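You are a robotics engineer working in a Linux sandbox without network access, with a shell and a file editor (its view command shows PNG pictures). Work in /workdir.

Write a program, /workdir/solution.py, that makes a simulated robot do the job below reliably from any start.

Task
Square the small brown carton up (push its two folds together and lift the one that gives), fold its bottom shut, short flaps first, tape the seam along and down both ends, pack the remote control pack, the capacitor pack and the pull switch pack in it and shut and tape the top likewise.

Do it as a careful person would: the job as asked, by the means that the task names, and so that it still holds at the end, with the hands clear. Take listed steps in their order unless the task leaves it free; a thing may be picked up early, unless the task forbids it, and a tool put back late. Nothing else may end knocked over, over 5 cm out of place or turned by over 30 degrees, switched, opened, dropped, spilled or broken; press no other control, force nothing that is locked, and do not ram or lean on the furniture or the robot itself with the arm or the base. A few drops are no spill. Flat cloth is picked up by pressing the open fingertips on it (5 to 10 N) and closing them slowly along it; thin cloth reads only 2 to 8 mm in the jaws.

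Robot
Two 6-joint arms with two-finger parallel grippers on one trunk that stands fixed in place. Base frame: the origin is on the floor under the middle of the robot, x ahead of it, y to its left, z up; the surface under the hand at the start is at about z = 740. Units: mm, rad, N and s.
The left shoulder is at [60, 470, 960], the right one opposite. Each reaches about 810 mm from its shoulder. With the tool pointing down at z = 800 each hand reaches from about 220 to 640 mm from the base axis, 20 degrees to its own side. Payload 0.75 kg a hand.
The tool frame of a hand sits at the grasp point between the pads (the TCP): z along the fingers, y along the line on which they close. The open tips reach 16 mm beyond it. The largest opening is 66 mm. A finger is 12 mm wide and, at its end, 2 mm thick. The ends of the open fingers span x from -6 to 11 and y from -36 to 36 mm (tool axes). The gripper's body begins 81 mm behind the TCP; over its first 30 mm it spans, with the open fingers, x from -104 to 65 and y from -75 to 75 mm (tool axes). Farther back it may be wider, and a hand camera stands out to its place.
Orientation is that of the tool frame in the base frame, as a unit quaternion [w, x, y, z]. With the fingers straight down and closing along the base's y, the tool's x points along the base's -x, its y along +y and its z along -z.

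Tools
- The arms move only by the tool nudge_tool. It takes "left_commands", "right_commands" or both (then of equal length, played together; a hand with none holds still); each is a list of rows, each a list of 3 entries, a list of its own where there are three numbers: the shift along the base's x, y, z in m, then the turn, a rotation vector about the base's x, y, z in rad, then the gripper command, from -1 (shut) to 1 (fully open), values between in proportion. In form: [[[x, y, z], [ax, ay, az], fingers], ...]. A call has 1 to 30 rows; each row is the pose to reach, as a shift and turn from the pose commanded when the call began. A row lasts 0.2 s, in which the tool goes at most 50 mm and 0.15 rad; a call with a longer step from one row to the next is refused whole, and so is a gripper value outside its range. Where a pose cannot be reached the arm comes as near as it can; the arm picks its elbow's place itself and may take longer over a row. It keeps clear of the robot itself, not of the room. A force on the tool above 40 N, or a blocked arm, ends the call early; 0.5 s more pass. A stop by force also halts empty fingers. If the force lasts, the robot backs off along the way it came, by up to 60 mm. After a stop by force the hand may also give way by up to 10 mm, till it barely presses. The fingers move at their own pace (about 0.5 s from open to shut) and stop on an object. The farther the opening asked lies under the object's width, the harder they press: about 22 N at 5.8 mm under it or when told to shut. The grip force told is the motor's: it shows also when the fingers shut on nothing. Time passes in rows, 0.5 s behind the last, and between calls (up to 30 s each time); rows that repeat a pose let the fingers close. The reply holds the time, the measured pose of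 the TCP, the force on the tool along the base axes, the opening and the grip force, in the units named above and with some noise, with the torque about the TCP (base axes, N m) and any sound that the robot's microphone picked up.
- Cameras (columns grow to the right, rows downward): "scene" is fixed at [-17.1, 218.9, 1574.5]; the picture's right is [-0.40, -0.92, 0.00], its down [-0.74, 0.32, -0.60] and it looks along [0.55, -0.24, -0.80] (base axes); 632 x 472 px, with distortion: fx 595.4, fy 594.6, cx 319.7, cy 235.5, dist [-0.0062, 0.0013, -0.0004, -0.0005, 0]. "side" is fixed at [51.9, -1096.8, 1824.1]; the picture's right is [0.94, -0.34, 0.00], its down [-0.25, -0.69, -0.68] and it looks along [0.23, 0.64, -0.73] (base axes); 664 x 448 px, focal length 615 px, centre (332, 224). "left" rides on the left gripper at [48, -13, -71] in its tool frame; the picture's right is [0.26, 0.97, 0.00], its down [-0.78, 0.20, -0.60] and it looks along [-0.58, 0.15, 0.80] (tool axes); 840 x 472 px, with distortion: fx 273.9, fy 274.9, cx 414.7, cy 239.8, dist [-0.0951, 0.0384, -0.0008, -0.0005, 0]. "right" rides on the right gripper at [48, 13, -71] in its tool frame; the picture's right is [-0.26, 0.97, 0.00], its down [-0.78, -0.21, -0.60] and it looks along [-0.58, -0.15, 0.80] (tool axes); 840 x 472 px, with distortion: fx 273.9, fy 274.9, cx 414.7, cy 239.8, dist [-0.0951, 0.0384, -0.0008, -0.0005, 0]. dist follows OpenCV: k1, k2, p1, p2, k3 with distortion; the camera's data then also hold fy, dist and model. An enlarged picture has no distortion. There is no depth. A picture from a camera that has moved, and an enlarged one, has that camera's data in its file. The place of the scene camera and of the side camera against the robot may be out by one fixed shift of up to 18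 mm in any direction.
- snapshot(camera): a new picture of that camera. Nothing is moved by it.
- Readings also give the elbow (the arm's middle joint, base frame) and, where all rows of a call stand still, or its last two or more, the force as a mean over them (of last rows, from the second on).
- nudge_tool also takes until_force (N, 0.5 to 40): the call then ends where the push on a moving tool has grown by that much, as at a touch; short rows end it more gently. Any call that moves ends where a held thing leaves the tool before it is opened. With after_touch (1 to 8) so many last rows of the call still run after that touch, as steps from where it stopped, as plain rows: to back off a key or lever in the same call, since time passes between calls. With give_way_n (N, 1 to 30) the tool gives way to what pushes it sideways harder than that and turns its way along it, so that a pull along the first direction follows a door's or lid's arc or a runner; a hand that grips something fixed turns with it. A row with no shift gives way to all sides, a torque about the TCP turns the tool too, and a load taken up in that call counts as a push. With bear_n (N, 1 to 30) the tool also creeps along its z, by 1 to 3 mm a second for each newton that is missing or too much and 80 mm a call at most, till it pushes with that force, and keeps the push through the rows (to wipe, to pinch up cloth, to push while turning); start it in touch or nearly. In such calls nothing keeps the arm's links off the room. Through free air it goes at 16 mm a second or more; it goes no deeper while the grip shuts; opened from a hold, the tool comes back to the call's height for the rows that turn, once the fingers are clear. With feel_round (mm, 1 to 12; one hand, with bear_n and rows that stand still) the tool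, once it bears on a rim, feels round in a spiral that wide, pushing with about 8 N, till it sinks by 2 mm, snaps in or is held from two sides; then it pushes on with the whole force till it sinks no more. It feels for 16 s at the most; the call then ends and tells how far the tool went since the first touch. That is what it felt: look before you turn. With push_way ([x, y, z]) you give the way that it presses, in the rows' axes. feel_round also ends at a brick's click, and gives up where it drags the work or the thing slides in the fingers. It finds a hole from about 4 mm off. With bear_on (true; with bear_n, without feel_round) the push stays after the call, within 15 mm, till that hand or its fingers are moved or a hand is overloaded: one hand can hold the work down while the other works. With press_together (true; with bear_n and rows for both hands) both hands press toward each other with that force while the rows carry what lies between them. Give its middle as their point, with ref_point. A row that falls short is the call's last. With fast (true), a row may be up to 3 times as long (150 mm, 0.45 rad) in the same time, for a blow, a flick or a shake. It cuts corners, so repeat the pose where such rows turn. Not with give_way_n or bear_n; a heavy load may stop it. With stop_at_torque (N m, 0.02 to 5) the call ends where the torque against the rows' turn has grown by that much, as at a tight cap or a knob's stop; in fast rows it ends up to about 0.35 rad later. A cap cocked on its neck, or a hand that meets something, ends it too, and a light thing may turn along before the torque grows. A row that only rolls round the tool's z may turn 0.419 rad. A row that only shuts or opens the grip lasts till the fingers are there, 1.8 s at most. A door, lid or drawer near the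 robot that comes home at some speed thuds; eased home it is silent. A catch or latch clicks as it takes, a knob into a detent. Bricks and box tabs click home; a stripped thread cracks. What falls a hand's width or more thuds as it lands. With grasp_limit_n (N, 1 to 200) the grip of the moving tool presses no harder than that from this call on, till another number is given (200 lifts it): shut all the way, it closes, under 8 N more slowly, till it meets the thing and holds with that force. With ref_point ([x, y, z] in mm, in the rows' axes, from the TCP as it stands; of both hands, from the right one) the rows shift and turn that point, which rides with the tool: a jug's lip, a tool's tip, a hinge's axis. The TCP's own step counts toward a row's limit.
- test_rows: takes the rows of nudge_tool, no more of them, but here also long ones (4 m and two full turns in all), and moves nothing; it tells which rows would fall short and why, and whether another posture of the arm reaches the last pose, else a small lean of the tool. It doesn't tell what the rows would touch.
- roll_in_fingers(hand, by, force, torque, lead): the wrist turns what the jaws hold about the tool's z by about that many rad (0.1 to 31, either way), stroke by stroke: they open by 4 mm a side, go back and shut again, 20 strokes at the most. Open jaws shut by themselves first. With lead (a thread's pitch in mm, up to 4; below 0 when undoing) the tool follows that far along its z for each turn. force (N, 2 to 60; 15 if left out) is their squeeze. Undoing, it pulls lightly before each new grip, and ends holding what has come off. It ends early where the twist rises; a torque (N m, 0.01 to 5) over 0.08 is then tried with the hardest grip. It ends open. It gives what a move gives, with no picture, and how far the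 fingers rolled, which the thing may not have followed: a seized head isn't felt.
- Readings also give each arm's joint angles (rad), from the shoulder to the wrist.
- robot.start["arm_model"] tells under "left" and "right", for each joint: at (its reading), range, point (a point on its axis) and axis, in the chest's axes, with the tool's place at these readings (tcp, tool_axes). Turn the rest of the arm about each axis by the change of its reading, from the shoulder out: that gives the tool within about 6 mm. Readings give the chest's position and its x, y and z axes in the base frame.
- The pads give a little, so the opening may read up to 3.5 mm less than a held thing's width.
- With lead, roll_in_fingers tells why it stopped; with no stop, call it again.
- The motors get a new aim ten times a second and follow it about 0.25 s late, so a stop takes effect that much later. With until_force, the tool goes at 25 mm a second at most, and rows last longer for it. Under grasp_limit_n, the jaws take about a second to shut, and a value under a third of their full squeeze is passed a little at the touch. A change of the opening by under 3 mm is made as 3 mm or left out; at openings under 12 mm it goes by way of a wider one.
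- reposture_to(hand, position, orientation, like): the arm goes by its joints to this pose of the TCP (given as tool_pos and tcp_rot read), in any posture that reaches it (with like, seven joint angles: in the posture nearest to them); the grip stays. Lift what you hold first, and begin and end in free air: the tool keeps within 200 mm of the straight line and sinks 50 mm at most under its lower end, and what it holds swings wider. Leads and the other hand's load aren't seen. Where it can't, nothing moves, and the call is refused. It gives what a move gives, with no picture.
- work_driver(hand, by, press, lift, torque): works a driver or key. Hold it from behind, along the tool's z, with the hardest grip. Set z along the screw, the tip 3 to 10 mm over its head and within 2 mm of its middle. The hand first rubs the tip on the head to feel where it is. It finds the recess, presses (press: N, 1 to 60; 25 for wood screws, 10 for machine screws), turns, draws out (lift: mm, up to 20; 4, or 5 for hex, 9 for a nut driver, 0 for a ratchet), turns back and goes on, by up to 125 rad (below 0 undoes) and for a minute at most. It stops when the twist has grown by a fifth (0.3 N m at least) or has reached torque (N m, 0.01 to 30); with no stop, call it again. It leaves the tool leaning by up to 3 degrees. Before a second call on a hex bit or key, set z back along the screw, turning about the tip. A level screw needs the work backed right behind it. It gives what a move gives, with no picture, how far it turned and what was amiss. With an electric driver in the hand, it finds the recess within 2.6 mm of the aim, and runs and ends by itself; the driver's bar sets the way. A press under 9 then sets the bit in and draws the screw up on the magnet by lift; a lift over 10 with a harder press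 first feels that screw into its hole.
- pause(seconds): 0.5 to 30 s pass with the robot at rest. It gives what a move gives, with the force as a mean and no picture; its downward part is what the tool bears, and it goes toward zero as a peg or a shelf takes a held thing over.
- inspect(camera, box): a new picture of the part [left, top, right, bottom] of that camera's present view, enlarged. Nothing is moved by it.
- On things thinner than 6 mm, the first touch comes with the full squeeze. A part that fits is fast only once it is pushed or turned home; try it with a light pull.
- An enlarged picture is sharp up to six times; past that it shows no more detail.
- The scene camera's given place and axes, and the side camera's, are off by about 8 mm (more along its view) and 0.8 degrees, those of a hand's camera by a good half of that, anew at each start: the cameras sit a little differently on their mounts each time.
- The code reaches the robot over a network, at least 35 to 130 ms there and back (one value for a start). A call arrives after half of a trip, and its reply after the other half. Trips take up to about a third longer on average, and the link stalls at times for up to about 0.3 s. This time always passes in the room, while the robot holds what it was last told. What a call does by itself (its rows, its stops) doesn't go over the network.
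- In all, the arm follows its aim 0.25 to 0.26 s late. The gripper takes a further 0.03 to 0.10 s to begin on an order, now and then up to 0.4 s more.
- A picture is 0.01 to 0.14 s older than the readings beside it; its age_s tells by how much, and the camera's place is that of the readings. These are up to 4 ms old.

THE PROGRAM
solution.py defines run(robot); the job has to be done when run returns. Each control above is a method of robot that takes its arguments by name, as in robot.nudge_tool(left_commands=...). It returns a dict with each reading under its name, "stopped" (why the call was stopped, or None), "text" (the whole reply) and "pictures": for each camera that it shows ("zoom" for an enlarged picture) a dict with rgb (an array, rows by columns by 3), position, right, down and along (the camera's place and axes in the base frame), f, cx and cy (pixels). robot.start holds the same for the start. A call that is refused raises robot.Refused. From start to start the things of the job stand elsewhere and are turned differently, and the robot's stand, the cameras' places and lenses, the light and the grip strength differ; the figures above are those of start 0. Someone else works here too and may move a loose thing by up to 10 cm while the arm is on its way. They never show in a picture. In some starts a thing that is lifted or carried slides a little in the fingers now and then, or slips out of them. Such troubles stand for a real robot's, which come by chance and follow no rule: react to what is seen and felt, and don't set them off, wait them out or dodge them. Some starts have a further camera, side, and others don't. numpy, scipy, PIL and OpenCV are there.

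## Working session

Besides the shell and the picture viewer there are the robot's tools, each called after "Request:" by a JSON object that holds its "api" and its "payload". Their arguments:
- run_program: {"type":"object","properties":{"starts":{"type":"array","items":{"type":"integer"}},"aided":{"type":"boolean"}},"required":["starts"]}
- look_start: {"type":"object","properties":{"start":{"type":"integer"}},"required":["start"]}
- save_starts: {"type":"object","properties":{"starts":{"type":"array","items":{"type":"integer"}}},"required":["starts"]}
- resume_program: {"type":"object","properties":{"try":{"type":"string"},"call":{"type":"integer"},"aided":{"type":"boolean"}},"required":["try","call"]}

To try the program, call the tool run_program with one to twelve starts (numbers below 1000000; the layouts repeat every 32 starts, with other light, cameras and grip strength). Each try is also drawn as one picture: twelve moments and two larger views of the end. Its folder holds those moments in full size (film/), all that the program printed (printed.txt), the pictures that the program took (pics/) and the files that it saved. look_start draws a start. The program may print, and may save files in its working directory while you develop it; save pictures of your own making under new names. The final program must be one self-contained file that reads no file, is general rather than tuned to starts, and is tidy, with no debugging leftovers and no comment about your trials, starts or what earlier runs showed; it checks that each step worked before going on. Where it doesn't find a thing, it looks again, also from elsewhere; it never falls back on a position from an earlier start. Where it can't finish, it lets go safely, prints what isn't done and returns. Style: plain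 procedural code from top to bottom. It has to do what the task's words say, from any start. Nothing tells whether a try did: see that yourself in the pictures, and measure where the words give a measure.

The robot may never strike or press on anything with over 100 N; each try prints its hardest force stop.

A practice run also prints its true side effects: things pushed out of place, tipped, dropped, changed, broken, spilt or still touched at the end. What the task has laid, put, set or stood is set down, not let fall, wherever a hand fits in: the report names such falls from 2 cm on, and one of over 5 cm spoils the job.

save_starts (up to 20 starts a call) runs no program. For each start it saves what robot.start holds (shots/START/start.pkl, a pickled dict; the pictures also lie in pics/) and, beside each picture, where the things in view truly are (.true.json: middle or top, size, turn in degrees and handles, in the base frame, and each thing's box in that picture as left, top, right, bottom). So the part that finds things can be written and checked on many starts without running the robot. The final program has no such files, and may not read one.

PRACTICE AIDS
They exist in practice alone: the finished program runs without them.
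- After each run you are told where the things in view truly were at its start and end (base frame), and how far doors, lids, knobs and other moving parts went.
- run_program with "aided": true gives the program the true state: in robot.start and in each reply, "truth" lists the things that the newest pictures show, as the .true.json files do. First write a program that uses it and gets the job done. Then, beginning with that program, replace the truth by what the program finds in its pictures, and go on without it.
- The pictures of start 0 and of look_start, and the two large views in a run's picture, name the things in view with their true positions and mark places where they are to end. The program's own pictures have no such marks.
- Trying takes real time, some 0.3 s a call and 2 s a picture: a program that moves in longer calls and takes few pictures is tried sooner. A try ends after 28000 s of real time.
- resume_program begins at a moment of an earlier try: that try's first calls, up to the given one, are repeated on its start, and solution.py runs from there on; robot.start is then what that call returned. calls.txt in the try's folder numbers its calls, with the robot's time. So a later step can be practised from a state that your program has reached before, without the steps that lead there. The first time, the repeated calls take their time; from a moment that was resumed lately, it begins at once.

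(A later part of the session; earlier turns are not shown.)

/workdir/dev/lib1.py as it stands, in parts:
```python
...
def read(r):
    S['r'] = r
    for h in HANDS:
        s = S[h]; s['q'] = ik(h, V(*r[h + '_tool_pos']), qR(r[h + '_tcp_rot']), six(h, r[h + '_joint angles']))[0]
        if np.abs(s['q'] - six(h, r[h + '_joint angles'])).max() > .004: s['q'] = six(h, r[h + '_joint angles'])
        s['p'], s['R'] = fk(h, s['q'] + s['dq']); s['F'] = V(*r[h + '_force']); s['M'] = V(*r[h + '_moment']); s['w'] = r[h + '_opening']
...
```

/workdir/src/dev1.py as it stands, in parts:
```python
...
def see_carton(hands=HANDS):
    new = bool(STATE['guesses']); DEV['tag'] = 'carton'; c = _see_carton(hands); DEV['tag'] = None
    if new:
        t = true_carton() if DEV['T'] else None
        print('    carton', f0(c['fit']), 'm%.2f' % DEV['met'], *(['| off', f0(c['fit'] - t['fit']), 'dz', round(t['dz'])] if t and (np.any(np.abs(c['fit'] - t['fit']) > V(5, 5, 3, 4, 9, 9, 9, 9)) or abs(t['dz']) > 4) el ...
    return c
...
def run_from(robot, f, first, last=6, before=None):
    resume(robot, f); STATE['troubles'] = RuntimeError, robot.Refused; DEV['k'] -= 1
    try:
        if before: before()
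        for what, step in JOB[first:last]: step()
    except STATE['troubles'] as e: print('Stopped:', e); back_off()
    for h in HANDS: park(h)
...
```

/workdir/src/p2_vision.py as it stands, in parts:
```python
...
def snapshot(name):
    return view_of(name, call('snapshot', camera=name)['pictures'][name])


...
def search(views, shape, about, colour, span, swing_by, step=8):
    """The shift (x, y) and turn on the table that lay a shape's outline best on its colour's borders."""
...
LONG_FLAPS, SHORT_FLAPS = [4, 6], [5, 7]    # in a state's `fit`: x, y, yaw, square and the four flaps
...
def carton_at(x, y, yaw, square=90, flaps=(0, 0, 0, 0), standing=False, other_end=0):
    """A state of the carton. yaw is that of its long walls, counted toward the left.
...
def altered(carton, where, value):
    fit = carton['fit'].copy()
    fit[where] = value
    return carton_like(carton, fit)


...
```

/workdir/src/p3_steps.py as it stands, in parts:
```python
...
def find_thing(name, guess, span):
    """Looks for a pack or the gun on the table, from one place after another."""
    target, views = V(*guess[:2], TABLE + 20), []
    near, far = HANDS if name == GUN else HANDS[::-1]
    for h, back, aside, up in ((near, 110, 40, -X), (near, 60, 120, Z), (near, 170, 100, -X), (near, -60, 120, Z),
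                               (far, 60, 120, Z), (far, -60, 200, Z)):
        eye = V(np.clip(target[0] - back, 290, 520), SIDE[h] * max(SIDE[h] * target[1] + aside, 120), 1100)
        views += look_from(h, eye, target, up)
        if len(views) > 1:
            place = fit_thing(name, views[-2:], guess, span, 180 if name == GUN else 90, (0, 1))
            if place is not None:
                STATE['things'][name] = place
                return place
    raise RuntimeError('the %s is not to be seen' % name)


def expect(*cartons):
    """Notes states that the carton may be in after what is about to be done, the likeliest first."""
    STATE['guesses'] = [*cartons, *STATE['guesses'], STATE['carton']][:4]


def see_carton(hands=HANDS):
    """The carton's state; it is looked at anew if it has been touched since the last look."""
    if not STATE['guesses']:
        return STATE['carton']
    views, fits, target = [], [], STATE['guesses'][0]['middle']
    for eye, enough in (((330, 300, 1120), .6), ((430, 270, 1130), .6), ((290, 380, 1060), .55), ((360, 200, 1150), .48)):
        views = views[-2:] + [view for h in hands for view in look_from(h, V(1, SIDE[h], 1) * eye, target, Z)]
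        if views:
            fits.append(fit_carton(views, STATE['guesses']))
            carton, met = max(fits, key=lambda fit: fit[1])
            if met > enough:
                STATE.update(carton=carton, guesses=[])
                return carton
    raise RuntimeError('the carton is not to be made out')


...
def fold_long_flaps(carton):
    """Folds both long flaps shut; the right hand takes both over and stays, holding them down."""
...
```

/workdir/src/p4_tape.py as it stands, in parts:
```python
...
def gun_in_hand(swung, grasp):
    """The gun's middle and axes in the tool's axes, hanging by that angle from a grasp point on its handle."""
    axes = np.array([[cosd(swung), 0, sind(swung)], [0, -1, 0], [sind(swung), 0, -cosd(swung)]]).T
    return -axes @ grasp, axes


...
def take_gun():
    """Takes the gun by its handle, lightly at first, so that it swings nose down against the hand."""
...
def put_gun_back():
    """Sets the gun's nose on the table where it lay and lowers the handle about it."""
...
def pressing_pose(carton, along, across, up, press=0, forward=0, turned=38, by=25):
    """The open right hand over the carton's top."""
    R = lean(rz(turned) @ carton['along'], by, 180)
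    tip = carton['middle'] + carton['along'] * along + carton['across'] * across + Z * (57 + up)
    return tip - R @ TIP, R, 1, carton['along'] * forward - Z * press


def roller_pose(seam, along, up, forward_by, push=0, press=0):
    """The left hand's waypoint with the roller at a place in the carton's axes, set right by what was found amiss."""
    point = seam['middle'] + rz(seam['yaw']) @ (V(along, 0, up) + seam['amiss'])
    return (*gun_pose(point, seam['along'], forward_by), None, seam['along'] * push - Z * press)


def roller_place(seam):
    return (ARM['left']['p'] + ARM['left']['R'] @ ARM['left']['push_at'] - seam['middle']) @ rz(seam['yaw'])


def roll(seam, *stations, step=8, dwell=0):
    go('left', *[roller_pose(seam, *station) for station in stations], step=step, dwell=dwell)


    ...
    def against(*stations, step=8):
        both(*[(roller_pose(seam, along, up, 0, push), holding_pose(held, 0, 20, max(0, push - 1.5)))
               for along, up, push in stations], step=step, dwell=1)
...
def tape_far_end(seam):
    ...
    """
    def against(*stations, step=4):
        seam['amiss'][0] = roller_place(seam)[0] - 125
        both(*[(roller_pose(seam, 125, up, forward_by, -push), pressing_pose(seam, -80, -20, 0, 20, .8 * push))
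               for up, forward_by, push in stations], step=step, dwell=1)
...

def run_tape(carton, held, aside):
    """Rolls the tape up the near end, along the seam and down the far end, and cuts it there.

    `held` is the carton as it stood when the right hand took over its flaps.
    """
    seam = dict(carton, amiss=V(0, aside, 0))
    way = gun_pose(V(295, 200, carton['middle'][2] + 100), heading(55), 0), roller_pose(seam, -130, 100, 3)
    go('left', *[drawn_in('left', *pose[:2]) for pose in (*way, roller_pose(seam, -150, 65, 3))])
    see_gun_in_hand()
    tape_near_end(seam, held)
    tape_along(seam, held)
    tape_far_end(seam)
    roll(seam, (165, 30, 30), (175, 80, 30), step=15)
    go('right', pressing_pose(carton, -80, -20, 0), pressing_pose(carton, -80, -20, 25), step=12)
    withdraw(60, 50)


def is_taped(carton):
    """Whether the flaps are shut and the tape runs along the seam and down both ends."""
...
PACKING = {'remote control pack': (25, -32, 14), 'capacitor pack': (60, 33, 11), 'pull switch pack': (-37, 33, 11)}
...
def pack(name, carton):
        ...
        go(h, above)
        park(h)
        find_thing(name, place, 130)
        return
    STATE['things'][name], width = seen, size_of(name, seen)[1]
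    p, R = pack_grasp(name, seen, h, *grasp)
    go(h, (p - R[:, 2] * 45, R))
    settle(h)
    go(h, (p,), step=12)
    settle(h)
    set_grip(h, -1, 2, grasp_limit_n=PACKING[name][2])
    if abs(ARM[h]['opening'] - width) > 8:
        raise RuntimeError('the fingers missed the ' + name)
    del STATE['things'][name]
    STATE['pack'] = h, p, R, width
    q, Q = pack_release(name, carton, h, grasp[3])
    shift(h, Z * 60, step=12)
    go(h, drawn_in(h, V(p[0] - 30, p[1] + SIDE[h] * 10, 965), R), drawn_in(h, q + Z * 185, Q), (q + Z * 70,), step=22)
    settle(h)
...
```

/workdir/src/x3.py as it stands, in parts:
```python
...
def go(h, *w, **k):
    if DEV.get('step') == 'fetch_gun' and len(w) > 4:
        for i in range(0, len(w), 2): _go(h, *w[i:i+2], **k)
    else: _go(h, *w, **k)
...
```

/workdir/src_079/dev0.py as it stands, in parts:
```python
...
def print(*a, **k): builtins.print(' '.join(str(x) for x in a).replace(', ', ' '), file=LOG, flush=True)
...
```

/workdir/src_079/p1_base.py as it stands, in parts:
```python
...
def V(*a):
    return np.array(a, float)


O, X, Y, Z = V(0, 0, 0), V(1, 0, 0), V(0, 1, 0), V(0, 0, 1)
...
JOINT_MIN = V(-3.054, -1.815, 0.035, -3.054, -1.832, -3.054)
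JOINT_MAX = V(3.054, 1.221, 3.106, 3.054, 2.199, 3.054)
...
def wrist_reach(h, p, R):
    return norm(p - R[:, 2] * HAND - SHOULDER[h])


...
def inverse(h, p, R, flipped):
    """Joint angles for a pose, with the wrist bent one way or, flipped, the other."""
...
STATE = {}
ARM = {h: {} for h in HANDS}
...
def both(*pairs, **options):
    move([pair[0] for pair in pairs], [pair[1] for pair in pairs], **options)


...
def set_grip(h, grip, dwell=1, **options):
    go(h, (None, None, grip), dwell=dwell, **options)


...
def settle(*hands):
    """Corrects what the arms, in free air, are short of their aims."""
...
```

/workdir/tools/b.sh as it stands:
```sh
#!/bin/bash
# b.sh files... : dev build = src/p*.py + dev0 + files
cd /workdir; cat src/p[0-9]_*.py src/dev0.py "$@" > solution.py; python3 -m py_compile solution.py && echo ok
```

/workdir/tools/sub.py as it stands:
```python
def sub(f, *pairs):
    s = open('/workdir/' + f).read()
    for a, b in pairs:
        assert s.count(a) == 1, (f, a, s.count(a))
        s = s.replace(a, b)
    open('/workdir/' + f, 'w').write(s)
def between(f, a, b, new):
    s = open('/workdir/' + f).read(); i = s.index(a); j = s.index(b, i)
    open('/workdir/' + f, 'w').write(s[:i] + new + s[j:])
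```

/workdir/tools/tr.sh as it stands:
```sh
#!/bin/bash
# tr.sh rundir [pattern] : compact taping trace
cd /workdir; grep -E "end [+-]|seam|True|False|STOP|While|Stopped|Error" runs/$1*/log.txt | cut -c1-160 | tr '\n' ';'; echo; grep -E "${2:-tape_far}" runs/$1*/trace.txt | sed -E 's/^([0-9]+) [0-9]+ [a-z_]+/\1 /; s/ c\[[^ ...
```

```bash
cd /workdir; grep -E "gun [0-9]|carton \[" runs/087_start42/log.txt | sed -n 1,22p | tr '\n' ';'; echo; tools/tr.sh 087_start42 "tape_" | tail -n +2 | sed -n '1,19p;39,58p'
```

```text
    carton [352 69 91 3 2 0 4 -3] m0.95;    carton [365 -20 89 80 -3 3 -3 0] m0.88;    carton [368 -20 89 89 -1 -1 0 -7] m0.90;    carton [334 22 41 88 -1 -2 -3 0] m0.64;    carton [333 23 40 87 -2 82 -2 82] m0.80;    carton [335 17 37 91 86 90 86 90] m0.78;    gun 49 [-52 -17 -15] off [-1 1 -1];    gun 47 [-53 -17 -14] off [3 1 4];    carton [330 24 39 90 83 90 83 90] m0.72;    carton [333 17 37 91 89 90 83 90] m0.70;    gun 49 [-52 -17 -14] off [0 2 -3];    gun 47 [-53 -17 -13] off [2 -1 1];    carton [333 20 37 91 84 90 83 90] m0.62;    carton [331 17 38 92 89 90 88 90] m0.71;    gun 49 [-53 -17 -14] off [0 0 -2];    gun 47 [-54 -17 -13] off [3 -1 3];    carton [330 23 39 90 83 90 83 90] m0.71;    carton [332 18 37 91 89 89 83 90] m0.69;    gun 48 [-47 -17 -12] off [0 2 3];    gun 48 [-48 -17 -12] off [2 -1 -1];    carton [333 20 37 91 84 89 83 90] m0.61;    carton [353 -10 91 90 82 89 81 90] m0.92 | off [1 1 0 0 -8 -1 -9 0] dz 0;
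159 +6 F[1 -10 -3] w22 rol[-148 -3 2] b47 pry-1.5 mod[-146 0 -1] aim[-152 7 64]
160 +7 F[0 -7 -5] w22 rol[-146 -3 4] b47 pry-0.9 mod[-146 0 1] aim[-145 0 4]
161 +10 F[0 -12 -2] w22 rol[-130 -3 3] b47 pry-4.4 mod[-118 -1 3] aim[-145 0 4] rip
162 +12 F[-4 1 -8] w23 rol[-130 -4 49] b46 pry-8.5 mod[-106 -5 51] aim[-125 0 4] rip
163 +14 F[-1 8 -9] w22 rol[-101 -5 89] b46 pry-2.3 mod[-96 -7 89] aim[-117 -1 50]
164 +2 F[1 -8 3] w22 rol[-82 -6 66] b46 pry-2.4 mod[-76 -5 67] aim[-116 -2 82] rip
165 +3 rol[-79 -5 66] b46 pry-1.9 mod[-76 -4 67] aim[-84 -3 66]
166 +4 F[-5 2 -1] w22 rol[66 -10 68] b46 pry-2.1 mod[72 -10 67] aim[-84 -3 66] rip rip rip rip
167 +4 F[-5 2 0] w22 rol[83 -10 68] b46 pry-1.9 mod[88 -11 68] aim[60 -7 65] rip
168 +5 rol[83 -11 68] b46 pry-2.2 mod[89 -11 67] aim[75 -8 66]
169 +10 F[-8 1 -2] w22 rol[101 -12 69] b46 pry-2.9 mod[105 -12 62] aim[75 -8 66] rip
170 +13 F[-9 2 -2] w22 rol[104 -16 70] b46 pry-3.3 mod[108 -13 62] aim[96 -11 64]
171 +13 F[-8 2 -2] w22 rol[116 -15 66] b46 pry-2.8 mod[120 -13 59] aim[108 -11 62]
172 +13 F[-8 2 -2] w22 rol[123 -14 59] b46 pry-1.9 mod[127 -13 55] aim[114 -11 60]
173 +13 F[-10 1 -4] w22 rol[129 -13 48] b45 pry-0.4 mod[130 -13 49] aim[120 -11 58]
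174 +16 F[-9 4 -3] w22 rol[127 -12 47] b45 pry0.5 mod[127 -13 51] aim[126 -11 56]
175 +17 F[7 -1 -6] w23 rol[128 6 28] b38 pry4.5 mod[119 -12 43] aim[130 -11 46]
176 +18 F[2 3 -2] w23 rol[129 14 -9] b35 pry6.4 mod[114 -13 12] aim[127 -12 44]
177 +22 F[7 0 -6] w23 rol[129 20 3] b33 pry6.9 mod[104 -12 18] aim[119 -12 6] snap
253 +22 F[11 0 -3] w24 rol[133 11 5] b35 pry8.9 mod[103 -17 19] aim[118 -17 16] snap
306 +6 F[0 -9 -4] w22 rol[-147 7 3] b47 pry-0.9 mod[-147 5 0] aim[-154 9 64]
307 +7 F[0 -9 -3] w22 rol[-147 1 5] b47 pry-0.8 mod[-148 4 1] aim[-148 4 4]
308 +10 F[-2 -10 -4] w22 rol[-130 7 5] b46 pry-3.8 mod[-121 5 3] aim[-148 4 4]
309 +12 F[-4 3 -6] w23 rol[-127 0 56] b46 pry-7.5 mod[-106 -2 57] aim[-128 4 4] rip rip
310 +14 F[-2 8 -8] w22 rol[-100 -1 90] b46 pry-1.1 mod[-99 -2 89] aim[-120 4 50]
311 +2 F[1 -7 4] w22 rol[-82 2 66] b47 pry-1.6 mod[-79 2 66] aim[-119 3 82] rip
312 +3 rol[-80 1 67] b47 pry-1.2 mod[-79 2 66] aim[-87 3 66]
313 +4 F[-4 2 0] w22 rol[65 -1 68] b47 pry-1.4 mod[68 -1 68] aim[-87 3 66] rip rip rip rip
314 +4 F[-6 2 0] w22 rol[81 -1 68] b47 pry-1.4 mod[83 0 68] aim[57 2 65] rip
315 +5 rol[81 -1 68] b47 pry-1.5 mod[84 -1 68] aim[73 2 66]
316 +10 F[-7 1 -1] w22 rol[101 -2 70] b46 pry-2.6 mod[104 -2 64] aim[74 2 66] rip
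317 +13 F[-8 0 -2] w22 rol[106 -2 67] b46 pry-1.9 mod[107 -2 64] aim[95 -1 64]
318 +13 F[-8 1 -3] w22 rol[117 -2 65] b46 pry-2.1 mod[119 -2 61] aim[107 -1 64]
319 +13 F[-8 1 -3] w22 rol[123 -2 59] b46 pry-1.1 mod[125 -1 57] aim[113 -1 62]
320 +13 F[-9 1 -4] w22 rol[128 0 51] b46 pry-0.4 mod[128 -1 52] aim[119 -1 60]
321 +16 F[-7 2 -3] w22 rol[127 -1 49] b45 pry0.0 mod[126 -2 51] aim[124 -1 58]
322 +17 F[8 3 -3] w22 rol[128 7 39] b42 pry2.5 mod[122 -1 48] aim[128 -2 46]
323 +18 F[1 3 -1] w23 rol[128 18 -3] b38 pry4.5 mod[118 -2 13] aim[126 -2 44]
324 +22 F[11 0 -6] w23 rol[126 23 4] b37 pry6.3 mod[106 -2 18] aim[123 -2 6]
```

```bash
cd /workdir; cat > tools/lat.py <<'E'
import sys,re,glob,numpy as np
A=[]
for d in sorted(sum([glob.glob('/workdir/runs/%s*'%a) for a in sys.argv[1:]],[])):
    out=[];cur=None;lo=None;att=0
    for l in open(d+'/trace.txt'):
        w=l.split()[2]
        c=re.search(r' c\[([^]]*)\]',l); c=np.array(c[1].split(),float) if c else None
        if w.startswith('fold_short'): att=0
        if w.startswith('fold_long') and c is not None:
            if lo is None: lo=c
        m=re.search(r'rol\[([^]]*)\].* mod\[([^]]*)\] aim\[([^]]*)\]',l)
        if not m: continue
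        r,mo,a=[np.array(x.split(),float) for x in m.groups()]
        if w.startswith('tape_near_en+7'): cur=dict(n=a[1],mv=(c-lo)[:3],c=c); lo=None
        if w.startswith('tape_along+5') and cur:
            aside=(0,-6,6)[att%3]; att+=1
            out.append('[mv %d %d %d aim %d %d r-m %d m-a %d]'%(*cur['mv'],cur['n']-aside,a[1]-aside,r[1]-mo[1],mo[1]-a[1])); A.append((cur['n']-aside,a[1]-aside,r[1]-mo[1],mo[1]-a[1],r[1]-aside)); cur=None
    print(d[-7:],*out)
print(np.mean(A,0).round(1),np.std(A,0).round(1))
E
python3 tools/lat.py 086 087
```

```text
start33 [mv -1 0 0 aim 3 1 r-m -3 m-a -3] [mv 1 -1 0 aim 2 1 r-m -1 m-a -4] [mv -2 1 2 aim 2 2 r-m 1 m-a -2] [mv 1 -1 0 aim 1 2 r-m -3 m-a -3] [mv 1 -1 1 aim 2 2 r-m 2 m-a -4]
start35 [mv -1 0 0 aim -2 -2 r-m 0 m-a -1] [mv -4 -1 1 aim -2 -1 r-m 2 m-a -3] [mv 2 0 0 aim -1 -1 r-m 2 m-a -5]
start39 [mv -2 -1 0 aim -3 -3 r-m 1 m-a -3] [mv -3 -2 2 aim -2 -2 r-m -5 m-a -4]
start45 [mv 0 -3 0 aim -4 -2 r-m 3 m-a -1] [mv 0 -1 0 aim -3 -3 r-m -2 m-a -1] [mv 2 -2 0 aim -3 -2 r-m -1 m-a -1] [mv -4 -3 0 aim -2 -2 r-m 4 m-a -2] [mv 1 0 0 aim -2 -1 r-m -1 m-a -2]
start52 [mv 0 -4 0 aim -2 -3 r-m 2 m-a -2] [mv 1 -3 0 aim -2 -2 r-m 2 m-a -3] [mv 1 -1 0 aim -3 -3 r-m 0 m-a -3] [mv 0 -2 0 aim -2 -3 r-m -2 m-a -2] [mv -1 -4 1 aim -3 -1 r-m 1 m-a -4] [mv 1 -1 0 aim -4 -3 r-m 1 m-a -4] [mv 1 -1 1 aim -2 -2 r-m 0 m-a 0] [mv 1 -1 0 aim -3 -3 r-m 2 m-a -1] [mv 2 -1 1 aim -2 -2 r-m 1 m-a -3]
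start55 [mv 0 -2 0 aim -2 -2 r-m -2 m-a -2] [mv -2 -2 1 aim 0 -1 r-m 0 m-a -2]
start36 [mv -1 -1 -1 aim -3 -2 r-m 4 m-a -3] [mv -5 0 -1 aim -2 -1 r-m 2 m-a -3]
start40 [mv 4 -4 0 aim -2 -2 r-m 0 m-a -2] [mv 4 -7 5 aim -2 -3 r-m 3 m-a -1]
start41 [mv -1 -1 -1 aim -1 -3 r-m -1 m-a 1] [mv -3 -1 2 aim -1 -1 r-m 0 m-a -4]
start42 [mv 1 -1 -1 aim 0 -8 r-m 0 m-a -3] [mv 1 -2 0 aim 1 -6 r-m 0 m-a -2] [mv 1 -2 0 aim -2 -4 r-m 0 m-a -3] [mv 1 -2 0 aim 0 -5 r-m 1 m-a -3] [mv 0 -3 1 aim -2 -2 r-m 3 m-a -3] [mv 1 0 0 aim -3 -3 r-m 0 m-a -4]
start44 [mv 13 -15 0 aim -5 -3 r-m 1 m-a -3]
start48 [mv 1 -1 1 aim -2 -3 r-m 1 m-a 0] [mv -6 0 -2 aim -3 -2 r-m 7 m-a -1] [mv 1 -1 1 aim -3 -1 r-m 8 m-a 2] [mv 1 -1 0 aim -3 -2 r-m 5 m-a -2]
[-1.7 -2.   0.9 -2.3 -3.4] [1.7 1.9 2.5 1.4 3.5]
```

```bash
cd /workdir; tools/tr.sh 087_start48 "tape_far" | tail -n +2 | sed -n '10,18p;22,27p'; grep -E "^(33[6-9]|34[0-2]) " runs/087_start36/trace.txt | cut -c1-150; grep -A2 "pack call 332" runs/087_start36/log.txt | cut -c1-250; grep -n "pull switch" runs/087_start36/calls.txt | head -2; sed -n 337,341p runs/087_start36/calls.txt | cut -c1-300
```

```text
429 +10 F[-9 2 -2] w22 rol[119 1 62] b48 pry-1.0 mod[113 -5 54] aim[74 -2 66] rip
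430 +13 F[-7 2 0] w22 rol[125 3 56] b48 pry-0.9 mod[119 -5 49] aim[95 -4 64]
431 +13 F[-11 1 -2] w22 rol[127 0 50] b48 pry-0.7 mod[120 -5 43] aim[107 -4 54]
432 +16 F[-9 3 0] w22 rol[126 3 55] b48 pry-0.1 mod[119 -4 50] aim[113 -4 52]
433 +17 F[7 2 0] w22 rol[119 2 63] b48 pry-0.5 mod[112 -4 56] aim[120 -4 46]
434 +18 F[8 4 4] w23 rol[121 4 62] b45 pry-5.7 mod[115 -9 39] aim[119 -4 44]
435 +22 F[14 3 4] w22 rol[118 4 63] b44 pry-4.8 mod[119 -13 42] aim[112 -4 6]
436 +22 F[12 3 7] w22 rol[117 5 63] b43 pry-2.4 mod[117 -16 47] aim[115 -4 16]
437 +22 F[12 1 9] w22 rol[117 5 62] b42 pry-1.2 mod[115 -18 48] aim[119 -4 16]
502 +13 F[-8 1 0] w22 rol[120 -2 62] b47 pry-1.4 mod[114 -10 52] aim[96 -9 64]
503 +13 F[-11 2 -1] w22 rol[125 1 56] b47 pry-0.9 mod[119 -9 48] aim[108 -9 58]
504 +16 F[-9 4 -1] w22 rol[119 -1 63] b47 pry-1.1 mod[114 -10 54] aim[114 -9 56]
505 +17 F[14 2 -4] w22 rol[119 -1 63] b47 pry-0.9 mod[113 -10 54] aim[119 -9 46]
506 +18 F[-3 5 6] w23 rol[121 -1 62] b45 pry-5.7 mod[116 -15 39] aim[114 -9 44]
507 +22 F[14 4 3] w22 rol[118 2 64] b43 pry-5.2 mod[121 -16 41] aim[113 -9 6]
336 637 pack+17 r[476 -296 810] F[-4 -2 1] w66 c[329 11 89 90 -77 -1 -76 -1] z792
337 638 pack+18 r[474 -295 806] F[0 -1 1] w66 c[329 11 89 90 -77 -1 -76 -1] z792
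338 639 pack+19 r[484 -282 788] F[-12 -8 31] w65 c[329 11 89 90 -77 -1 -76 -1] z792
339 640 pack+20 r[485 -281 789] F[-2 -1 6] w66 c[329 11 89 90 -77 -1 -76 -1] z792
340 641 pack+20 l[324 266 1043] F[-1 -1 -1] w66 c[329 11 89 90 -77 -1 -76 -1] z792
341 642 pack+20 r[486 -281 789] F[-2 0 1] w66 c[329 11 89 90 -77 -1 -76 -1] z792
342 643 back_off+6 l[324 266 1043] F[-1 0 -1] w66 c[329 11 89 90 -77 -1 -76 -1] z792
18 pack call 332 t 631 pull switch pack
   STOP 339 stopped in row 1 (right hand): the force on the tool passed its limit at 41 N (the readings are from
While trying to pack the pull switch pack: an arm was stopped: stopped in row 1 (right hand): the force on the tool passed its limit at 41 N (the readings are from after the stop); the commanded pose is now the measured one
337 638.5 s nudge_tool
338 639.9 s nudge_tool
339 640.9 s nudge_tool
340 641.7 s reposture_to
341 642.5 s reposture_to
```

```bash
cd /workdir; grep -h -E " pack\+(19|20|21) " runs/08[67]_*/trace.txt | sed -E 's/ c\[.*//' | python3 -c "
import sys,re,numpy as np
o=[];cur=None
for l in sys.stdin:
    p=np.array(re.search(r'[lr]\[([^]]*)\]',l)[1].split(),float); F=np.array(re.search(r'F\[([^]]*)\]',l)[1].split(),float)
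    if '+19' in l: cur=p,F
    if '+21' in l and cur: o.append('%d/%d'%(cur[0][2]-p[2],cur[1][2])); cur=None
print(*o)"
```

```text
5/2 6/2 3/2 2/2 6/1 7/2 1/2 2/2 2/3 0/2 -4/1 4/2 0/2 -3/3 -1/2 4/2 -1/2 4/3 0/3 7/2 2/2 4/2 1/1 4/3 0/2 3/2 0/2 0/2 3/2 0/3 2/2 2/2 0/2 3/2 0/3 -1/3 7/2 1/2
```

```bash
cd /workdir; cat > /tmp/e.py <<'E'
exec(open('/workdir/tools/sub.py').read())
s=open('src/p4_tape.py').read()
a=s.index("    def against(*stations, step=4):\n        seam['amiss'][0] = roller_place(seam)[0] - 125"); b=s.index("def run_tape")
s=s[:a]+'''    def against(up, forward_by, push, press=0, step=4):
        seam['amiss'][0] = roller_place(seam)[0] - 125
        both((roller_pose(seam, 125, up, forward_by, -push, press), pressing_pose(seam, -80, -20, 0, 20, .8 * push)),
             step=step, dwell=1)
    roll(seam, (84, 66, 55, 2, 6), (90, 64, 86, 1, 3.5), dwell=1)
    top = roller_place(seam)[2]
    for along in range(104, 141, 6):
        roll(seam, (along, top, 86, 0, 3), step=4, dwell=1)
        if roller_place(seam)[2] < top - 6:
            break
    roll(seam, (roller_place(seam)[0] + 6, 42, 86, 0, 2), step=4, dwell=1)
    for up, push in ((40, 3), (38, 5), (10, 5)):
        against(up, 86, push, 1.5)
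    STATE['heard'] = ''
    for forward_by in (55, 44, 38, 32, 26):
        if 'snap' not in STATE['heard']:
            against(16, forward_by, 5, step=8)


'''+s[b:]
open('src/p4_tape.py','w').write(s)
sub('src/p4_tape.py',
("""    go(h, (p,), step=12)
    settle(h)
    set_grip(h, -1, 2, grasp_limit_n=PACKING""","""    for back in (12, 0):
        go(h, (p - R[:, 2] * back,), step=12)
        if ARM[h]['force'][2] > 10:
            raise RuntimeError('the fingers came down on the ' + name)
    settle(h)
    set_grip(h, -1, 2, grasp_limit_n=PACKING"""))
sub('src/p3_steps.py',("        if views:\n            fits.append","        if len(views) > 1:\n            fits.append"))
E
python3 /tmp/e.py; timeout 500 python3 tools/dry2.py 0 2 tape_far see_carton | tail -30 | cut -c1-200; cat src/x3.py; grep -E "run_tape|fold_long" runs/087_start42/log.txt runs/087_start48/log.txt
```

```text
While trying to tape the seam: the left arm cannot reach [611. 214. 867.]
Stopped: the left arm cannot reach [611. 214. 867.]. Not done: shut and tape its top.
While taking the hands away: No active exception to reraise
While taking the hands away: No active exception to reraise
While taking the hands away: No active exception to reraise
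0 time 819 pics 50 turn  tape None  T[333  20  41] [362 -40]4.0r37/13/12/10 [362 -40]12.0r22/0/0/12 [362 -40]12.0r22/0/0/-20 T[354   0  42]
While trying to tape the seam: the left arm cannot reach [611. 214. 867.]
Stopped: the left arm cannot reach [611. 214. 867.]. Not done: shut and tape its top.
While taking the hands away: No active exception to reraise
While taking the hands away: No active exception to reraise
While taking the hands away: No active exception to reraise
2 time 845 pics 52 turn  tape None  T[328   5  39] [330  10]12.0r22/0/0/10 [330  10]7.0r22/0/0/12 [330  10]12.0r22/0/0/-20 T[354   0  42]
tape_far_end:271 < run_tape:291              llim 1@0
tape_far_end:273 < run_tape:291              llim 1@0
_go = go
def go(h, *w, **k):
    if DEV.get('step') == 'fetch_gun' and len(w) > 4:
        for i in range(0, len(w), 2): _go(h, *w[i:i+2], **k)
    else: _go(h, *w, **k)
def main(robot):
    run_from(robot, '083_start2/26.pkl', 6, 6, lambda: (fetch_gun(STATE['carton']), tidy_gun()))
runs/087_start42/log.txt:06 fold_long_flaps call 126 t 242
runs/087_start42/log.txt:08 run_tape call 156 t 299 0
runs/087_start42/log.txt:10 fold_long_flaps call 202 t 391
runs/087_start42/log.txt:12 run_tape call 231 t 441 -6
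runs/087_start42/log.txt:14 fold_long_flaps call 274 t 530
runs/087_start42/log.txt:16 run_tape call 303 t 580 6
runs/087_start42/log.txt:18 fold_long_flaps call 350 t 673
runs/087_start42/log.txt:20 run_tape call 380 t 724 0
runs/087_start42/log.txt:32 fold_long_flaps call 597 t 1122
runs/087_start42/log.txt:34 run_tape call 627 t 1181 0
runs/087_start42/log.txt:36 fold_long_flaps call 670 t 1270
runs/087_start42/log.txt:38 run_tape call 700 t 1320 -6
runs/087_start48/log.txt:06 fold_long_flaps call 126 t 246
runs/087_start48/log.txt:08 run_tape call 154 t 300 0
runs/087_start48/log.txt:21 fold_long_flaps call 386 t 722
runs/087_start48/log.txt:23 run_tape call 416 t 780 0
runs/087_start48/log.txt:25 fold_long_flaps call 460 t 870
runs/087_start48/log.txt:27 run_tape call 488 t 920 -6
runs/087_start48/log.txt:29 fold_long_flaps call 532 t 1010
runs/087_start48/log.txt:31 run_tape call 562 t 1062 6
```

```bash
cd /workdir; cat > /tmp/t.py <<'E'
import glob
exec(''.join(open(f).read() for f in sorted(glob.glob('/workdir/src/p[0-9]_*.py'))))
for name,c in (('top',carton_at(354,0,42,90,(90,)*4,True,90)),('bot',carton_at(333,20,41,90,(90,)*4,True,0))):
  for beta in (44,48):
    STATE['gun']=gun_in_hand(beta,V(-52,-17,-13))
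    seam=dict(c,amiss=O.copy())
    for s,z,l in ((75,66,30),(90,64,77),(90,64,86),(135,60,86),(125,10,77),(125,10,86),(125,10,92)):
        p,R=roller_pose(seam,s,z,l)[:2]
        print(name,beta,s,z,l,np.degrees(inverse('left',p,R,False)).round(),round(wrist_reach('left',p,R)),p.round())
print(np.degrees(JOINT_MIN),np.degrees(JOINT_MAX))
E
python3 /tmp/t.py
```

```text
top 44 75 66 30 [-32.  16.  88. -50.  44.  30.] 476 [ 470.   87. 1039.]
top 44 90 64 77 [-11.  48.  74. -88.  77.  40.] 518 [563. 171. 929.]
top 44 90 64 86 [-10.  55.  70. -93.  82.  38.] 528 [570. 177. 900.]
top 44 135 60 86 [ -7.  61.  58. -90.  85.  32.] 556 [603. 207. 896.]
top 44 125 10 77 [ -8.  58.  64. -86.  79.  41.] 542 [589. 194. 875.]
top 44 125 10 86 [ -7.  67.  58. -91.  84.  37.] 557 [596. 200. 846.]
top 44 125 10 92 [ -7.  72.  53. -94.  87.  34.] 567 [599. 203. 826.]
top 48 75 66 30 [-32.  18.  84. -46.  49.  26.] 489 [ 470.   87. 1039.]
top 48 90 64 77 [-11.  50.  69. -84.  80.  37.] 531 [563. 171. 929.]
top 48 90 64 86 [-10.  58.  65. -90.  85.  35.] 541 [570. 177. 900.]
top 48 135 60 86 [ -7.  65.  51. -88.  88.  28.] 570 [603. 207. 896.]
top 48 125 10 77 [ -8.  61.  58. -83.  83.  37.] 555 [589. 194. 875.]
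top 48 125 10 86 [ -7.  70.  51. -88.  87.  33.] 571 [596. 200. 846.]
top 48 125 10 92 [ -7.  76.  45. -92.  90.  29.] 581 [599. 203. 826.]
bot 44 75 66 30 [-31.   9.  83. -44.  53.  21.] 491 [ 450.  105. 1113.]
bot 44 90 64 77 [-10.  37.  78. -85.  79.  34.] 506 [ 545.  187. 1003.]
bot 44 90 64 86 [ -9.  44.  77. -91.  84.  33.] 509 [552. 193. 974.]
bot 44 135 60 86 [ -5.  50.  66. -88.  87.  28.] 539 [586. 223. 970.]
bot 44 125 10 77 [ -7.  47.  72. -84.  82.  37.] 523 [572. 210. 949.]
bot 44 125 10 86 [ -6.  54.  68. -89.  86.  35.] 532 [578. 216. 920.]
bot 44 125 10 92 [ -6.  59.  66. -93.  89.  33.] 538 [581. 218. 900.]
bot 48 75 66 30 [-31.  12.  78. -41.  59.  18.] 505 [ 450.  105. 1113.]
bot 48 90 64 77 [-10.  40.  73. -82.  83.  31.] 520 [ 545.  187. 1003.]
bot 48 90 64 86 [ -9.  46.  72. -88.  87.  31.] 523 [552. 193. 974.]
bot 48 135 60 86 [ -5.  53.  60. -87.  91.  25.] 553 [586. 223. 970.]
bot 48 125 10 77 [ -7.  49.  66. -82.  85.  34.] 537 [572. 210. 949.]
bot 48 125 10 86 [ -6.  57.  63. -87.  89.  32.] 546 [578. 216. 920.]
bot 48 125 10 92 [ -6.  61.  60. -91.  92.  30.] 552 [581. 218. 900.]
[-174.98131063 -103.99183982    2.00535228 -174.98131063 -104.96586807
 -174.98131063] [174.98131063  69.95814679 177.96069117 174.98131063 125.99341915
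 174.98131063]
```

```bash
cd /workdir; cat > /tmp/e.py <<'E'
exec(open('/workdir/tools/sub.py').read())
sub('src/p4_tape.py',
("""    for up, push in ((40, 3), (38, 5), (10, 5)):
        against(up, 86, push, 1.5)
""","""    for up, forward_by, push in ((40, 86, 3), (39, 86, 5), (10, 78, 5)):
        against(up, forward_by, push, 1.5)
"""))
E
python3 /tmp/e.py; for d in 0,0,0 14,0,4 10,-10,-4; do DX=$d timeout 500 python3 tools/dry2.py 0 0 tape_far see_carton | tail -8 | cut -c1-200; done
cat > src/x3.py <<'E'
def main(robot):
    def once():
        for aside in (0, 6, 0):
            carton = see_carton()
            fold_long_flaps(carton)
            shut = see_carton(['left'])
            expect(shut, altered(shut, LONG_FLAPS, 50))
            take_gun()
            run_tape(shut, carton, aside)
            put_gun_back()
            is_taped(see_carton())
    run_from(robot, '087_start42/06.pkl', 6, 6, once)
E
tools/b.sh src/dev1.py src/x3.py
```

```text
0 time 872 pics 54 turn  tape None  T[333  20  41] [362 -40]4.0r37/13/12/10 [362 -40]12.0r22/0/0/12 [362 -40]12.0r22/0/0/-20 T[354   0  42]
0 time 872 pics 54 turn  tape None  T[333  20  41] [362 -40]4.0r37/13/12/10 [362 -40]12.0r22/0/0/12 [362 -40]12.0r22/0/0/-20 T[354   0  42]
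tape_far_end:271 < run_tape:291              llim 1@0
tape_far_end:273 < run_tape:291              llim 1@0
While taking the hands away: No active exception to reraise
While taking the hands away: No active exception to reraise
0 time 237 pics 14 turn  tape None  T[333  20  41] T[333  20  41] T[333  20  41] T[333  20  41]
Stopped: could not move the carton. Not done: shut and tape its bottom, turn it over, pack the three packs, shut and tape its top.
While taking the hands away: No active exception to reraise
While taking the hands away: No active exception to reraise
While taking the hands away: No active exception to reraise
0 time 237 pics 14 turn  tape None  T[333  20  41] T[333  20  41] T[333  20  41] T[333  20  41]
While taking the hands away: No active exception to reraise
While taking the hands away: No active exception to reraise
0 time 237 pics 14 turn  tape None  T[333  20  41] T[333  20  41] T[333  20  41] T[333  20  41]
Stopped: could not move the carton. Not done: shut and tape its bottom, turn it over, pack the three packs, shut and tape its top.
While taking the hands away: No active exception to reraise
While taking the hands away: No active exception to reraise
While taking the hands away: No active exception to reraise
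0 time 237 pics 14 turn  tape None  T[333  20  41] T[333  20  41] T[333  20  41] T[333  20  41]
ok
```

Request:
{"api": "resume_program", "payload": {"try": "087_start42", "call": 126, "aided": true}}

```text
start 42: the program ran to its end; ended at 698 s after 240 calls; force stops 0; side effects: none; picture: runs/088_start42/film.png
truly, at the start (base frame, mm): small brown carton middle [329.0, 128.0, 742.0], turned -81.0 degrees; remote control pack middle [557.0, 46.0, 755.0], turned -95.0 degrees; small brown carton inside top [285.0, 120.0, 818.0], turned -81.0 degrees; capacitor pack middle [559.0, -139.0, 759.0], turned -79.0 degrees; pull switch pack middle [468.0, -195.0, 757.0], turned -74.0 degrees; small brown carton back wall middle [352.0, -20.0, 751.0], turned to 178.0 degrees (shut 90.0, open 0.0); small brown carton back bottom flap middle [265.0, -35.0, 751.0], turned to 0.0 degrees (shut 90.0, open 0.0); small brown carton back top flap middle [440.0, -6.0, 751.0], turned to 0.0 degrees (shut 90.0, open 0.0); small brown carton left wall middle [323.0, 162.0, 748.0], turned to 2.0 degrees (shut 90.0, open 0.0); small brown carton left top flap middle [407.0, 176.0, 748.0], turned to 0.0 degrees (shut 90.0, open 0.0); small brown carton front top flap middle [416.0, 142.0, 742.0], turned to 0.0 degrees (shut 90.0, open 0.0); small brown carton left bottom flap middle [239.0, 149.0, 748.0], turned to 0.0 degrees (shut 90.0, open 0.0); red tape gun middle [403.0, 417.0, 769.0], turned 19.0 degrees; small brown carton front bottom flap middle [241.0, 113.0, 742.0], turned to 0.0 degrees (shut 90.0, open 0.0)
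truly, at the end (base frame, mm): small brown carton middle [278.0, 82.0, 866.0], turned -141.0 degrees; remote control pack middle [557.0, 46.0, 755.0], turned -95.0 degrees; small brown carton inside top [327.0, 23.0, 911.0], turned -141.0 degrees; capacitor pack middle [559.0, -139.0, 759.0], turned -79.0 degrees; pull switch pack middle [468.0, -195.0, 757.0], turned -74.0 degrees; small brown carton left bottom flap middle [384.0, 69.0, 913.0], turned to 90.0 degrees (shut 90.0, open 0.0); small brown carton left wall middle [413.0, 93.0, 866.0], turned to 89.7 degrees (shut 90.0, open 0.0); small brown carton front bottom flap middle [302.0, 53.0, 917.0], turned to 90.3 degrees (shut 90.0, open 0.0); red tape gun middle [406.0, 414.0, 769.0], turned 17.0 degrees; small brown carton right bottom flap middle [269.0, -24.0, 913.0], turned to 90.1 degrees (shut 90.0, open 0.0); small brown carton back wall middle [375.0, -37.0, 866.0], turned to 90.3 degrees (shut 90.0, open 0.0); small brown carton right wall middle [240.0, -48.0, 866.0], turned to 89.7 degrees (shut 90.0, open 0.0); small brown carton back bottom flap middle [351.0, -8.0, 917.0], turned to 90.3 degrees (shut 90.0, open 0.0); small brown carton left top flap middle [413.0, 93.0, 782.0], turned to 0.0 degrees (shut 90.0, open 0.0); small brown carton front top flap middle [278.0, 82.0, 778.0], turned to 0.4 degrees (shut 90.0, open 0.0); small brown carton right top flap middle [240.0, -48.0, 782.0], turned to -0.0 degrees (shut 90.0, open 0.0)
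truly, parts that move: small brown carton back wall turns from 90 (shut) to 0 (open) degrees: 178 at the start, 45 to 178 on the way, 90.3 at the end; small brown carton back bottom flap turns from 90 (shut) to 0 (open) degrees: 0 at the start, -1.9 to 90.4 on the way, 90.3 at the end; small brown carton back top flap turns from 90 (shut) to 0 (open) degrees: 0 at the start, 0 to 4.9 on the way, 0.2 at the end; small brown carton left wall turns from 90 (shut) to 0 (open) degrees: 2 at the start, 2 to 135 on the way, 89.7 at the end; small brown carton left top flap turns from 90 (shut) to 0 (open) degrees: 0 at the start, 0 to 0 on the way, 0 at the end; small brown carton front top flap turns from 90 (shut) to 0 (open) degrees: 0 at the start, -4.1 to 0.8 on the way, 0.4 at the end; small brown carton left bottom flap turns from 90 (shut) to 0 (open) degrees: 0 at the start, -5.8 to 141.2 on the way, 90 at the end; small brown carton front bottom flap turns from 90 (shut) to 0 (open) degrees: 0 at the start, -1.5 to 90.4 on the way, 90.3 at the end
```

```bash
cd /workdir; cat runs/088_start42/log.txt | cut -c1-150; tools/tr.sh 088 tape_far | tail -n +2
```

```text
06 fold_long_flaps call 126 t 242
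    carton [332 20 39 90 85 89 90 90] m0.82
07 take_gun call 141 t 270
    gun 49 [-53 -17 -14] off [0 0 -7]
08 run_tape call 157 t 300 0
    gun 47 [-55 -17 -14] off [3 -1 2]
09 put_gun_back call 183 t 357
    poor look [329 24 40 89 82 89 81 90] 0.57
    carton [329 24 39 90 83 89 81 90] m0.72
    seam 11
    end + ########......
    end - ############..
10 fold_long_flaps call 205 t 396
    carton [331 20 38 90 89 89 84 90] m0.73
11 take_gun call 219 t 419
    gun 49 [-51 -17 -14] off [0 2 -4]
12 run_tape call 235 t 448 6
    gun 47 [-52 -17 -13] off [3 1 4]
13 put_gun_back call 262 t 506
    poor look [332 19 38 90 83 89 82 90] 0.57
    carton [329 24 39 90 83 89 82 90] m0.71
    seam 11
    end + ########......
    end - ############..
14 fold_long_flaps call 284 t 546
    carton [331 19 38 90 89 89 85 90] m0.74
15 take_gun call 299 t 570
    gun 49 [-53 -17 -15] off [1 -1 -4]
16 run_tape call 315 t 598 0
    gun 47 [-53 -17 -14] off [3 0 3]
17 put_gun_back call 342 t 656
    poor look [333 19 38 90 83 89 81 90] 0.55
    carton [330 23 39 89 82 89 81 89] m0.68 | off [0 1 0 -1 -8 -1 -9 -1] dz 0
    seam 11
    end + ########......
    end - ############..
END call 366 t 698 real 625
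170 +9 F[-3 -1 -1] w22 rol[95 2 68] b45 pry-2.5 mod[96 -1 61] aim[75 -1 66]
171 +12 F[-8 1 -1] w22 rol[104 1 69] b45 pry-2.3 mod[106 -2 61] aim[90 -1 64]
172 +12 F[-8 0 -2] w22 rol[112 0 68] b45 pry-2.5 mod[113 -2 61] aim[104 -1 61]
173 +12 F[-8 1 -2] w22 rol[120 -2 62] b45 pry-1.4 mod[121 -2 57] aim[110 -1 61]
174 +12 F[-8 1 -3] w22 rol[126 1 56] b45 pry-0.8 mod[126 -2 54] aim[116 -1 61]
175 +15 F[-10 0 -2] w22 rol[135 -1 41] b45 pry-1.4 mod[135 -2 37] aim[122 -1 61]
176 +17 F[-8 2 -2] w22 rol[128 -2 39] b45 pry-0.2 mod[128 -3 38] aim[132 -3 42]
177 +17 F[14 1 -8] w22 rol[127 1 30] b44 pry0.6 mod[126 -4 32] aim[135 -3 40] rip
178 +17 F[14 1 -8] w22 rol[128 4 2] b43 pry0.9 mod[125 -3 5] aim[128 -2 39]
179 +21 F[12 0 -5] w23 rol[127 13 6] b39 pry6.0 mod[111 -3 20] aim[127 -2 10]
180 +21 F[12 1 -4] w23 rol[128 14 9] b38 pry6.7 mod[108 -5 20] aim[125 -3 16] snap
248 +9 F[-4 1 0] w22 rol[93 5 67] b46 pry-1.8 mod[95 3 63] aim[76 4 66]
249 +12 F[-8 1 -2] w22 rol[103 4 70] b46 pry-2.7 mod[105 3 63] aim[91 3 64]
250 +12 F[-8 1 -1] w22 rol[110 5 70] b46 pry-2.6 mod[112 3 63] aim[105 3 63]
251 +12 F[-8 0 -2] w22 rol[119 3 64] b46 pry-1.8 mod[121 3 60] aim[111 3 63]
252 +12 F[-9 1 -2] w22 rol[125 5 59] b46 pry-0.9 mod[126 3 57] aim[117 3 63]
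253 +12 F[-9 1 -2] w22 rol[130 4 58] b46 pry-1.0 mod[131 3 56] aim[123 3 63]
254 +15 F[-10 0 -2] w22 rol[138 4 39] b46 pry-0.7 mod[139 4 38] aim[129 3 63]
255 +17 F[-6 1 -2] w22 rol[128 3 39] b46 pry-0.5 mod[129 3 39] aim[137 3 42]
256 +17 F[15 1 -8] w22 rol[127 4 32] b46 pry-0.2 mod[127 3 34] aim[139 3 40] rip
257 +17 F[13 2 -8] w22 rol[126 6 4] b45 pry-0.2 mod[126 4 4] aim[128 3 39]
258 +21 F[12 -1 -5] w23 rol[126 21 6] b39 pry5.9 mod[110 3 20] aim[127 3 10]
259 +21 F[12 0 -3] w24 rol[129 19 8] b39 pry7.1 mod[107 2 21] aim[126 3 16] snap
328 +9 F[-5 1 -1] w22 rol[91 -3 69] b46 pry-3.4 mod[95 -2 60] aim[75 -2 66]
329 +12 F[-7 1 0] w22 rol[100 -4 69] b46 pry-3.4 mod[104 -3 60] aim[90 -3 64]
330 +12 F[-9 1 0] w22 rol[106 -5 69] b46 pry-3.3 mod[110 -2 60] aim[104 -3 60]
331 +12 F[-7 1 0] w22 rol[118 -3 63] b46 pry-2.7 mod[122 -2 56] aim[110 -3 60]
332 +12 F[-9 1 -1] w22 rol[124 -4 59] b46 pry-1.9 mod[126 -2 54] aim[116 -3 60]
333 +12 F[-10 1 -2] w22 rol[129 -5 51] b46 pry-0.6 mod[131 -3 51] aim[122 -3 60]
334 +15 F[-10 1 -2] w22 rol[136 -4 38] b46 pry-0.8 mod[138 -2 37] aim[128 -3 60]
335 +17 F[-8 1 -3] w22 rol[128 -6 36] b46 pry-0.1 mod[129 -3 37] aim[137 -3 42]
336 +17 F[11 1 -8] w22 rol[128 -1 27] b44 pry0.8 mod[128 -4 31] aim[138 -4 40] snap rip
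337 +17 F[13 1 -7] w22 rol[129 18 -11] b38 pry4.4 mod[120 -2 4] aim[129 -3 39]
338 +21 F[11 0 -5] w23 rol[128 23 2] b36 pry6.3 mod[109 -2 17] aim[128 -3 10]
339 +21 F[12 0 -4] w23 rol[131 24 6] b35 pry7.6 mod[106 -3 18] aim[120 -4 16] snap
```

```bash
cd /workdir; ls runs/088_start42/pics | tail -24 | tr '\n' ' '; ls tools
```

```text
344_left.json 344_left.png 346_left.json 346_left.png 348_left.json 348_left.png 353_left.json 353_left.png 360_left.json 360_left.png 363_left.json 363_left.png 402_left.json 402_left.png 404_right.json 404_right.png 406_left.json 406_left.png 408_right.json 408_right.png 411_left.json 411_left.png 413_right.json 413_right.png b.sh
body.py
brief.sh
dall.sh
dry.py
dry2.py
env.py
env2.py
evalc.py
evalg.py
evalp.py
evals.py
far.py
last.sh
lat.py
logs.sh
mk.sh
mont.py
res.sh
sub.py
summ.py
tr.sh
```

```bash
cd /workdir; cat tools/mont.py | head -20; python3 - <<'E'
from PIL import Image
import glob
fs=sorted(glob.glob('runs/088_start42/pics/*.png'))
print([f.split('/')[-1][:-4] for f in fs])
E
```

```text
import sys, cv2, numpy as np
out=sys.argv[1]; cols=int(sys.argv[2]); w=int(sys.argv[3]); fs=sys.argv[4:]
ims=[]
for f in fs:
    im=cv2.imread(f); h=int(im.shape[0]*w/im.shape[1]); im=cv2.resize(im,(w,h),interpolation=cv2.INTER_AREA if w<im.shape[1] else cv2.INTER_CUBIC)
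    cv2.putText(im,f.split('/')[-1][:-4],(4,16),0,0.5,(0,255,255),1); ims.append(im)
H=max(i.shape[0] for i in ims)
ims=[np.vstack([i,np.zeros((H-i.shape[0],w,3),np.uint8)]) for i in ims]
while len(ims)%cols: ims.append(np.zeros_like(ims[0]))
cv2.imwrite(out,np.vstack([np.hstack(ims[i:i+cols]) for i in range(0,len(ims),cols)]))
['155_right', '170_left', '172_left', '175_left', '177_left', '182_left', '189_left', '192_left', '233_left', '235_right', '237_left', '239_right', '241_left', '243_right', '256_left', '258_left', '260_left', '262_left', '268_left', '274_left', '278_left', '318_left', '320_right', '322_left', '324_right', '326_left', '328_right', '342_left', '344_left', '346_left', '348_left', '353_left', '360_left', '363_left', '402_left', '404_right', '406_left', '408_right', '411_left', '413_right']
```

```bash
cd /workdir; python3 - <<'E'
import cv2,numpy as np
ims=[cv2.imread('runs/088_start42/pics/%s_left.png'%n)[20:330,250:620] for n in (241,326,411)]
cv2.imwrite('view/a.png',cv2.resize(np.hstack(ims),None,fx=1.3,fy=1.3,interpolation=cv2.INTER_CUBIC))
E
```

```text
(no output)
```

View /workdir/view/a.png

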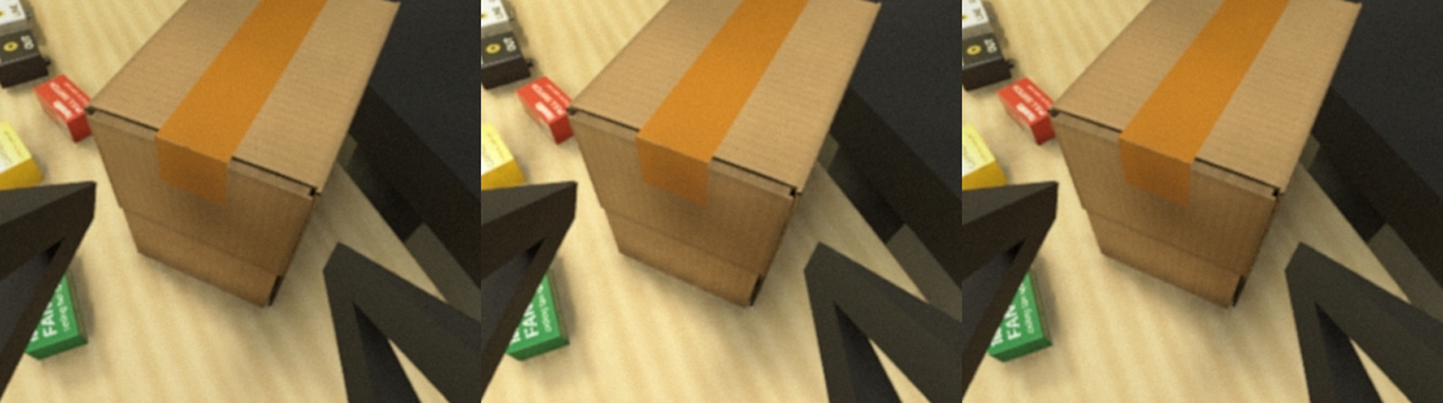

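```bash
cd /workdir; sed -n '125,128p;155,159p' runs/088_start42/calls.txt; wc -l runs/088_start42/calls.txt
cat > src/x3.py <<'E'
def tape_far_end(seam):
    def against(up, forward_by, push, press=0, step=4):
        seam['amiss'][0] = roller_place(seam)[0] - 125
        both((roller_pose(seam, 125, up, forward_by, -push, press), pressing_pose(seam, -80, -20, 0, 20, .8 * push)),
             step=step, dwell=1)
    roll(seam, (84, 66, 55, 2, 6), (90, 64, 86, 1, 3.5), dwell=1)
    top = roller_place(seam)[2]
    for along in range(104, 141, 6):
        roll(seam, (along, top, 86, 0, 3), step=4, dwell=1)
        if roller_place(seam)[2] < top - 6:
            break
    roll(seam, (roller_place(seam)[0] + 6, 42, 86, 0, 2), step=4, dwell=1)
    for up, forward_by, push in ((40, 86, 3), (39, 86, 5), (31, 86, 5), (23, 86, 5), (15, 86, 5), (7, 86, 5), (-1, 86, 5)):
        against(up, forward_by, push, 1.5)
        snapshot('left')
    STATE['heard'] = ''
    for forward_by in (55, 44, 38, 32, 26):
        if 'snap' not in STATE['heard']:
            against(16, forward_by, 5, step=8)
def main(robot):
    def once():
        run_tape(STATE['carton'], STATE['carton'], 0)
        put_gun_back()
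        is_taped(see_carton())
    run_from(robot, '088_start42/08.pkl', 6, 6, once)
E
tools/b.sh src/dev1.py src/x3.py
```

```text
125 242.4 s reposture_to
126 242.5 s snapshot
127 243.7 s nudge_tool
128 246.1 s reposture_to
155 293.1 s nudge_tool
156 293.2 s snapshot
157 299.6 s nudge_tool
158 304.3 s nudge_tool
159 304.4 s snapshot
366 runs/088_start42/calls.txt
ok
```

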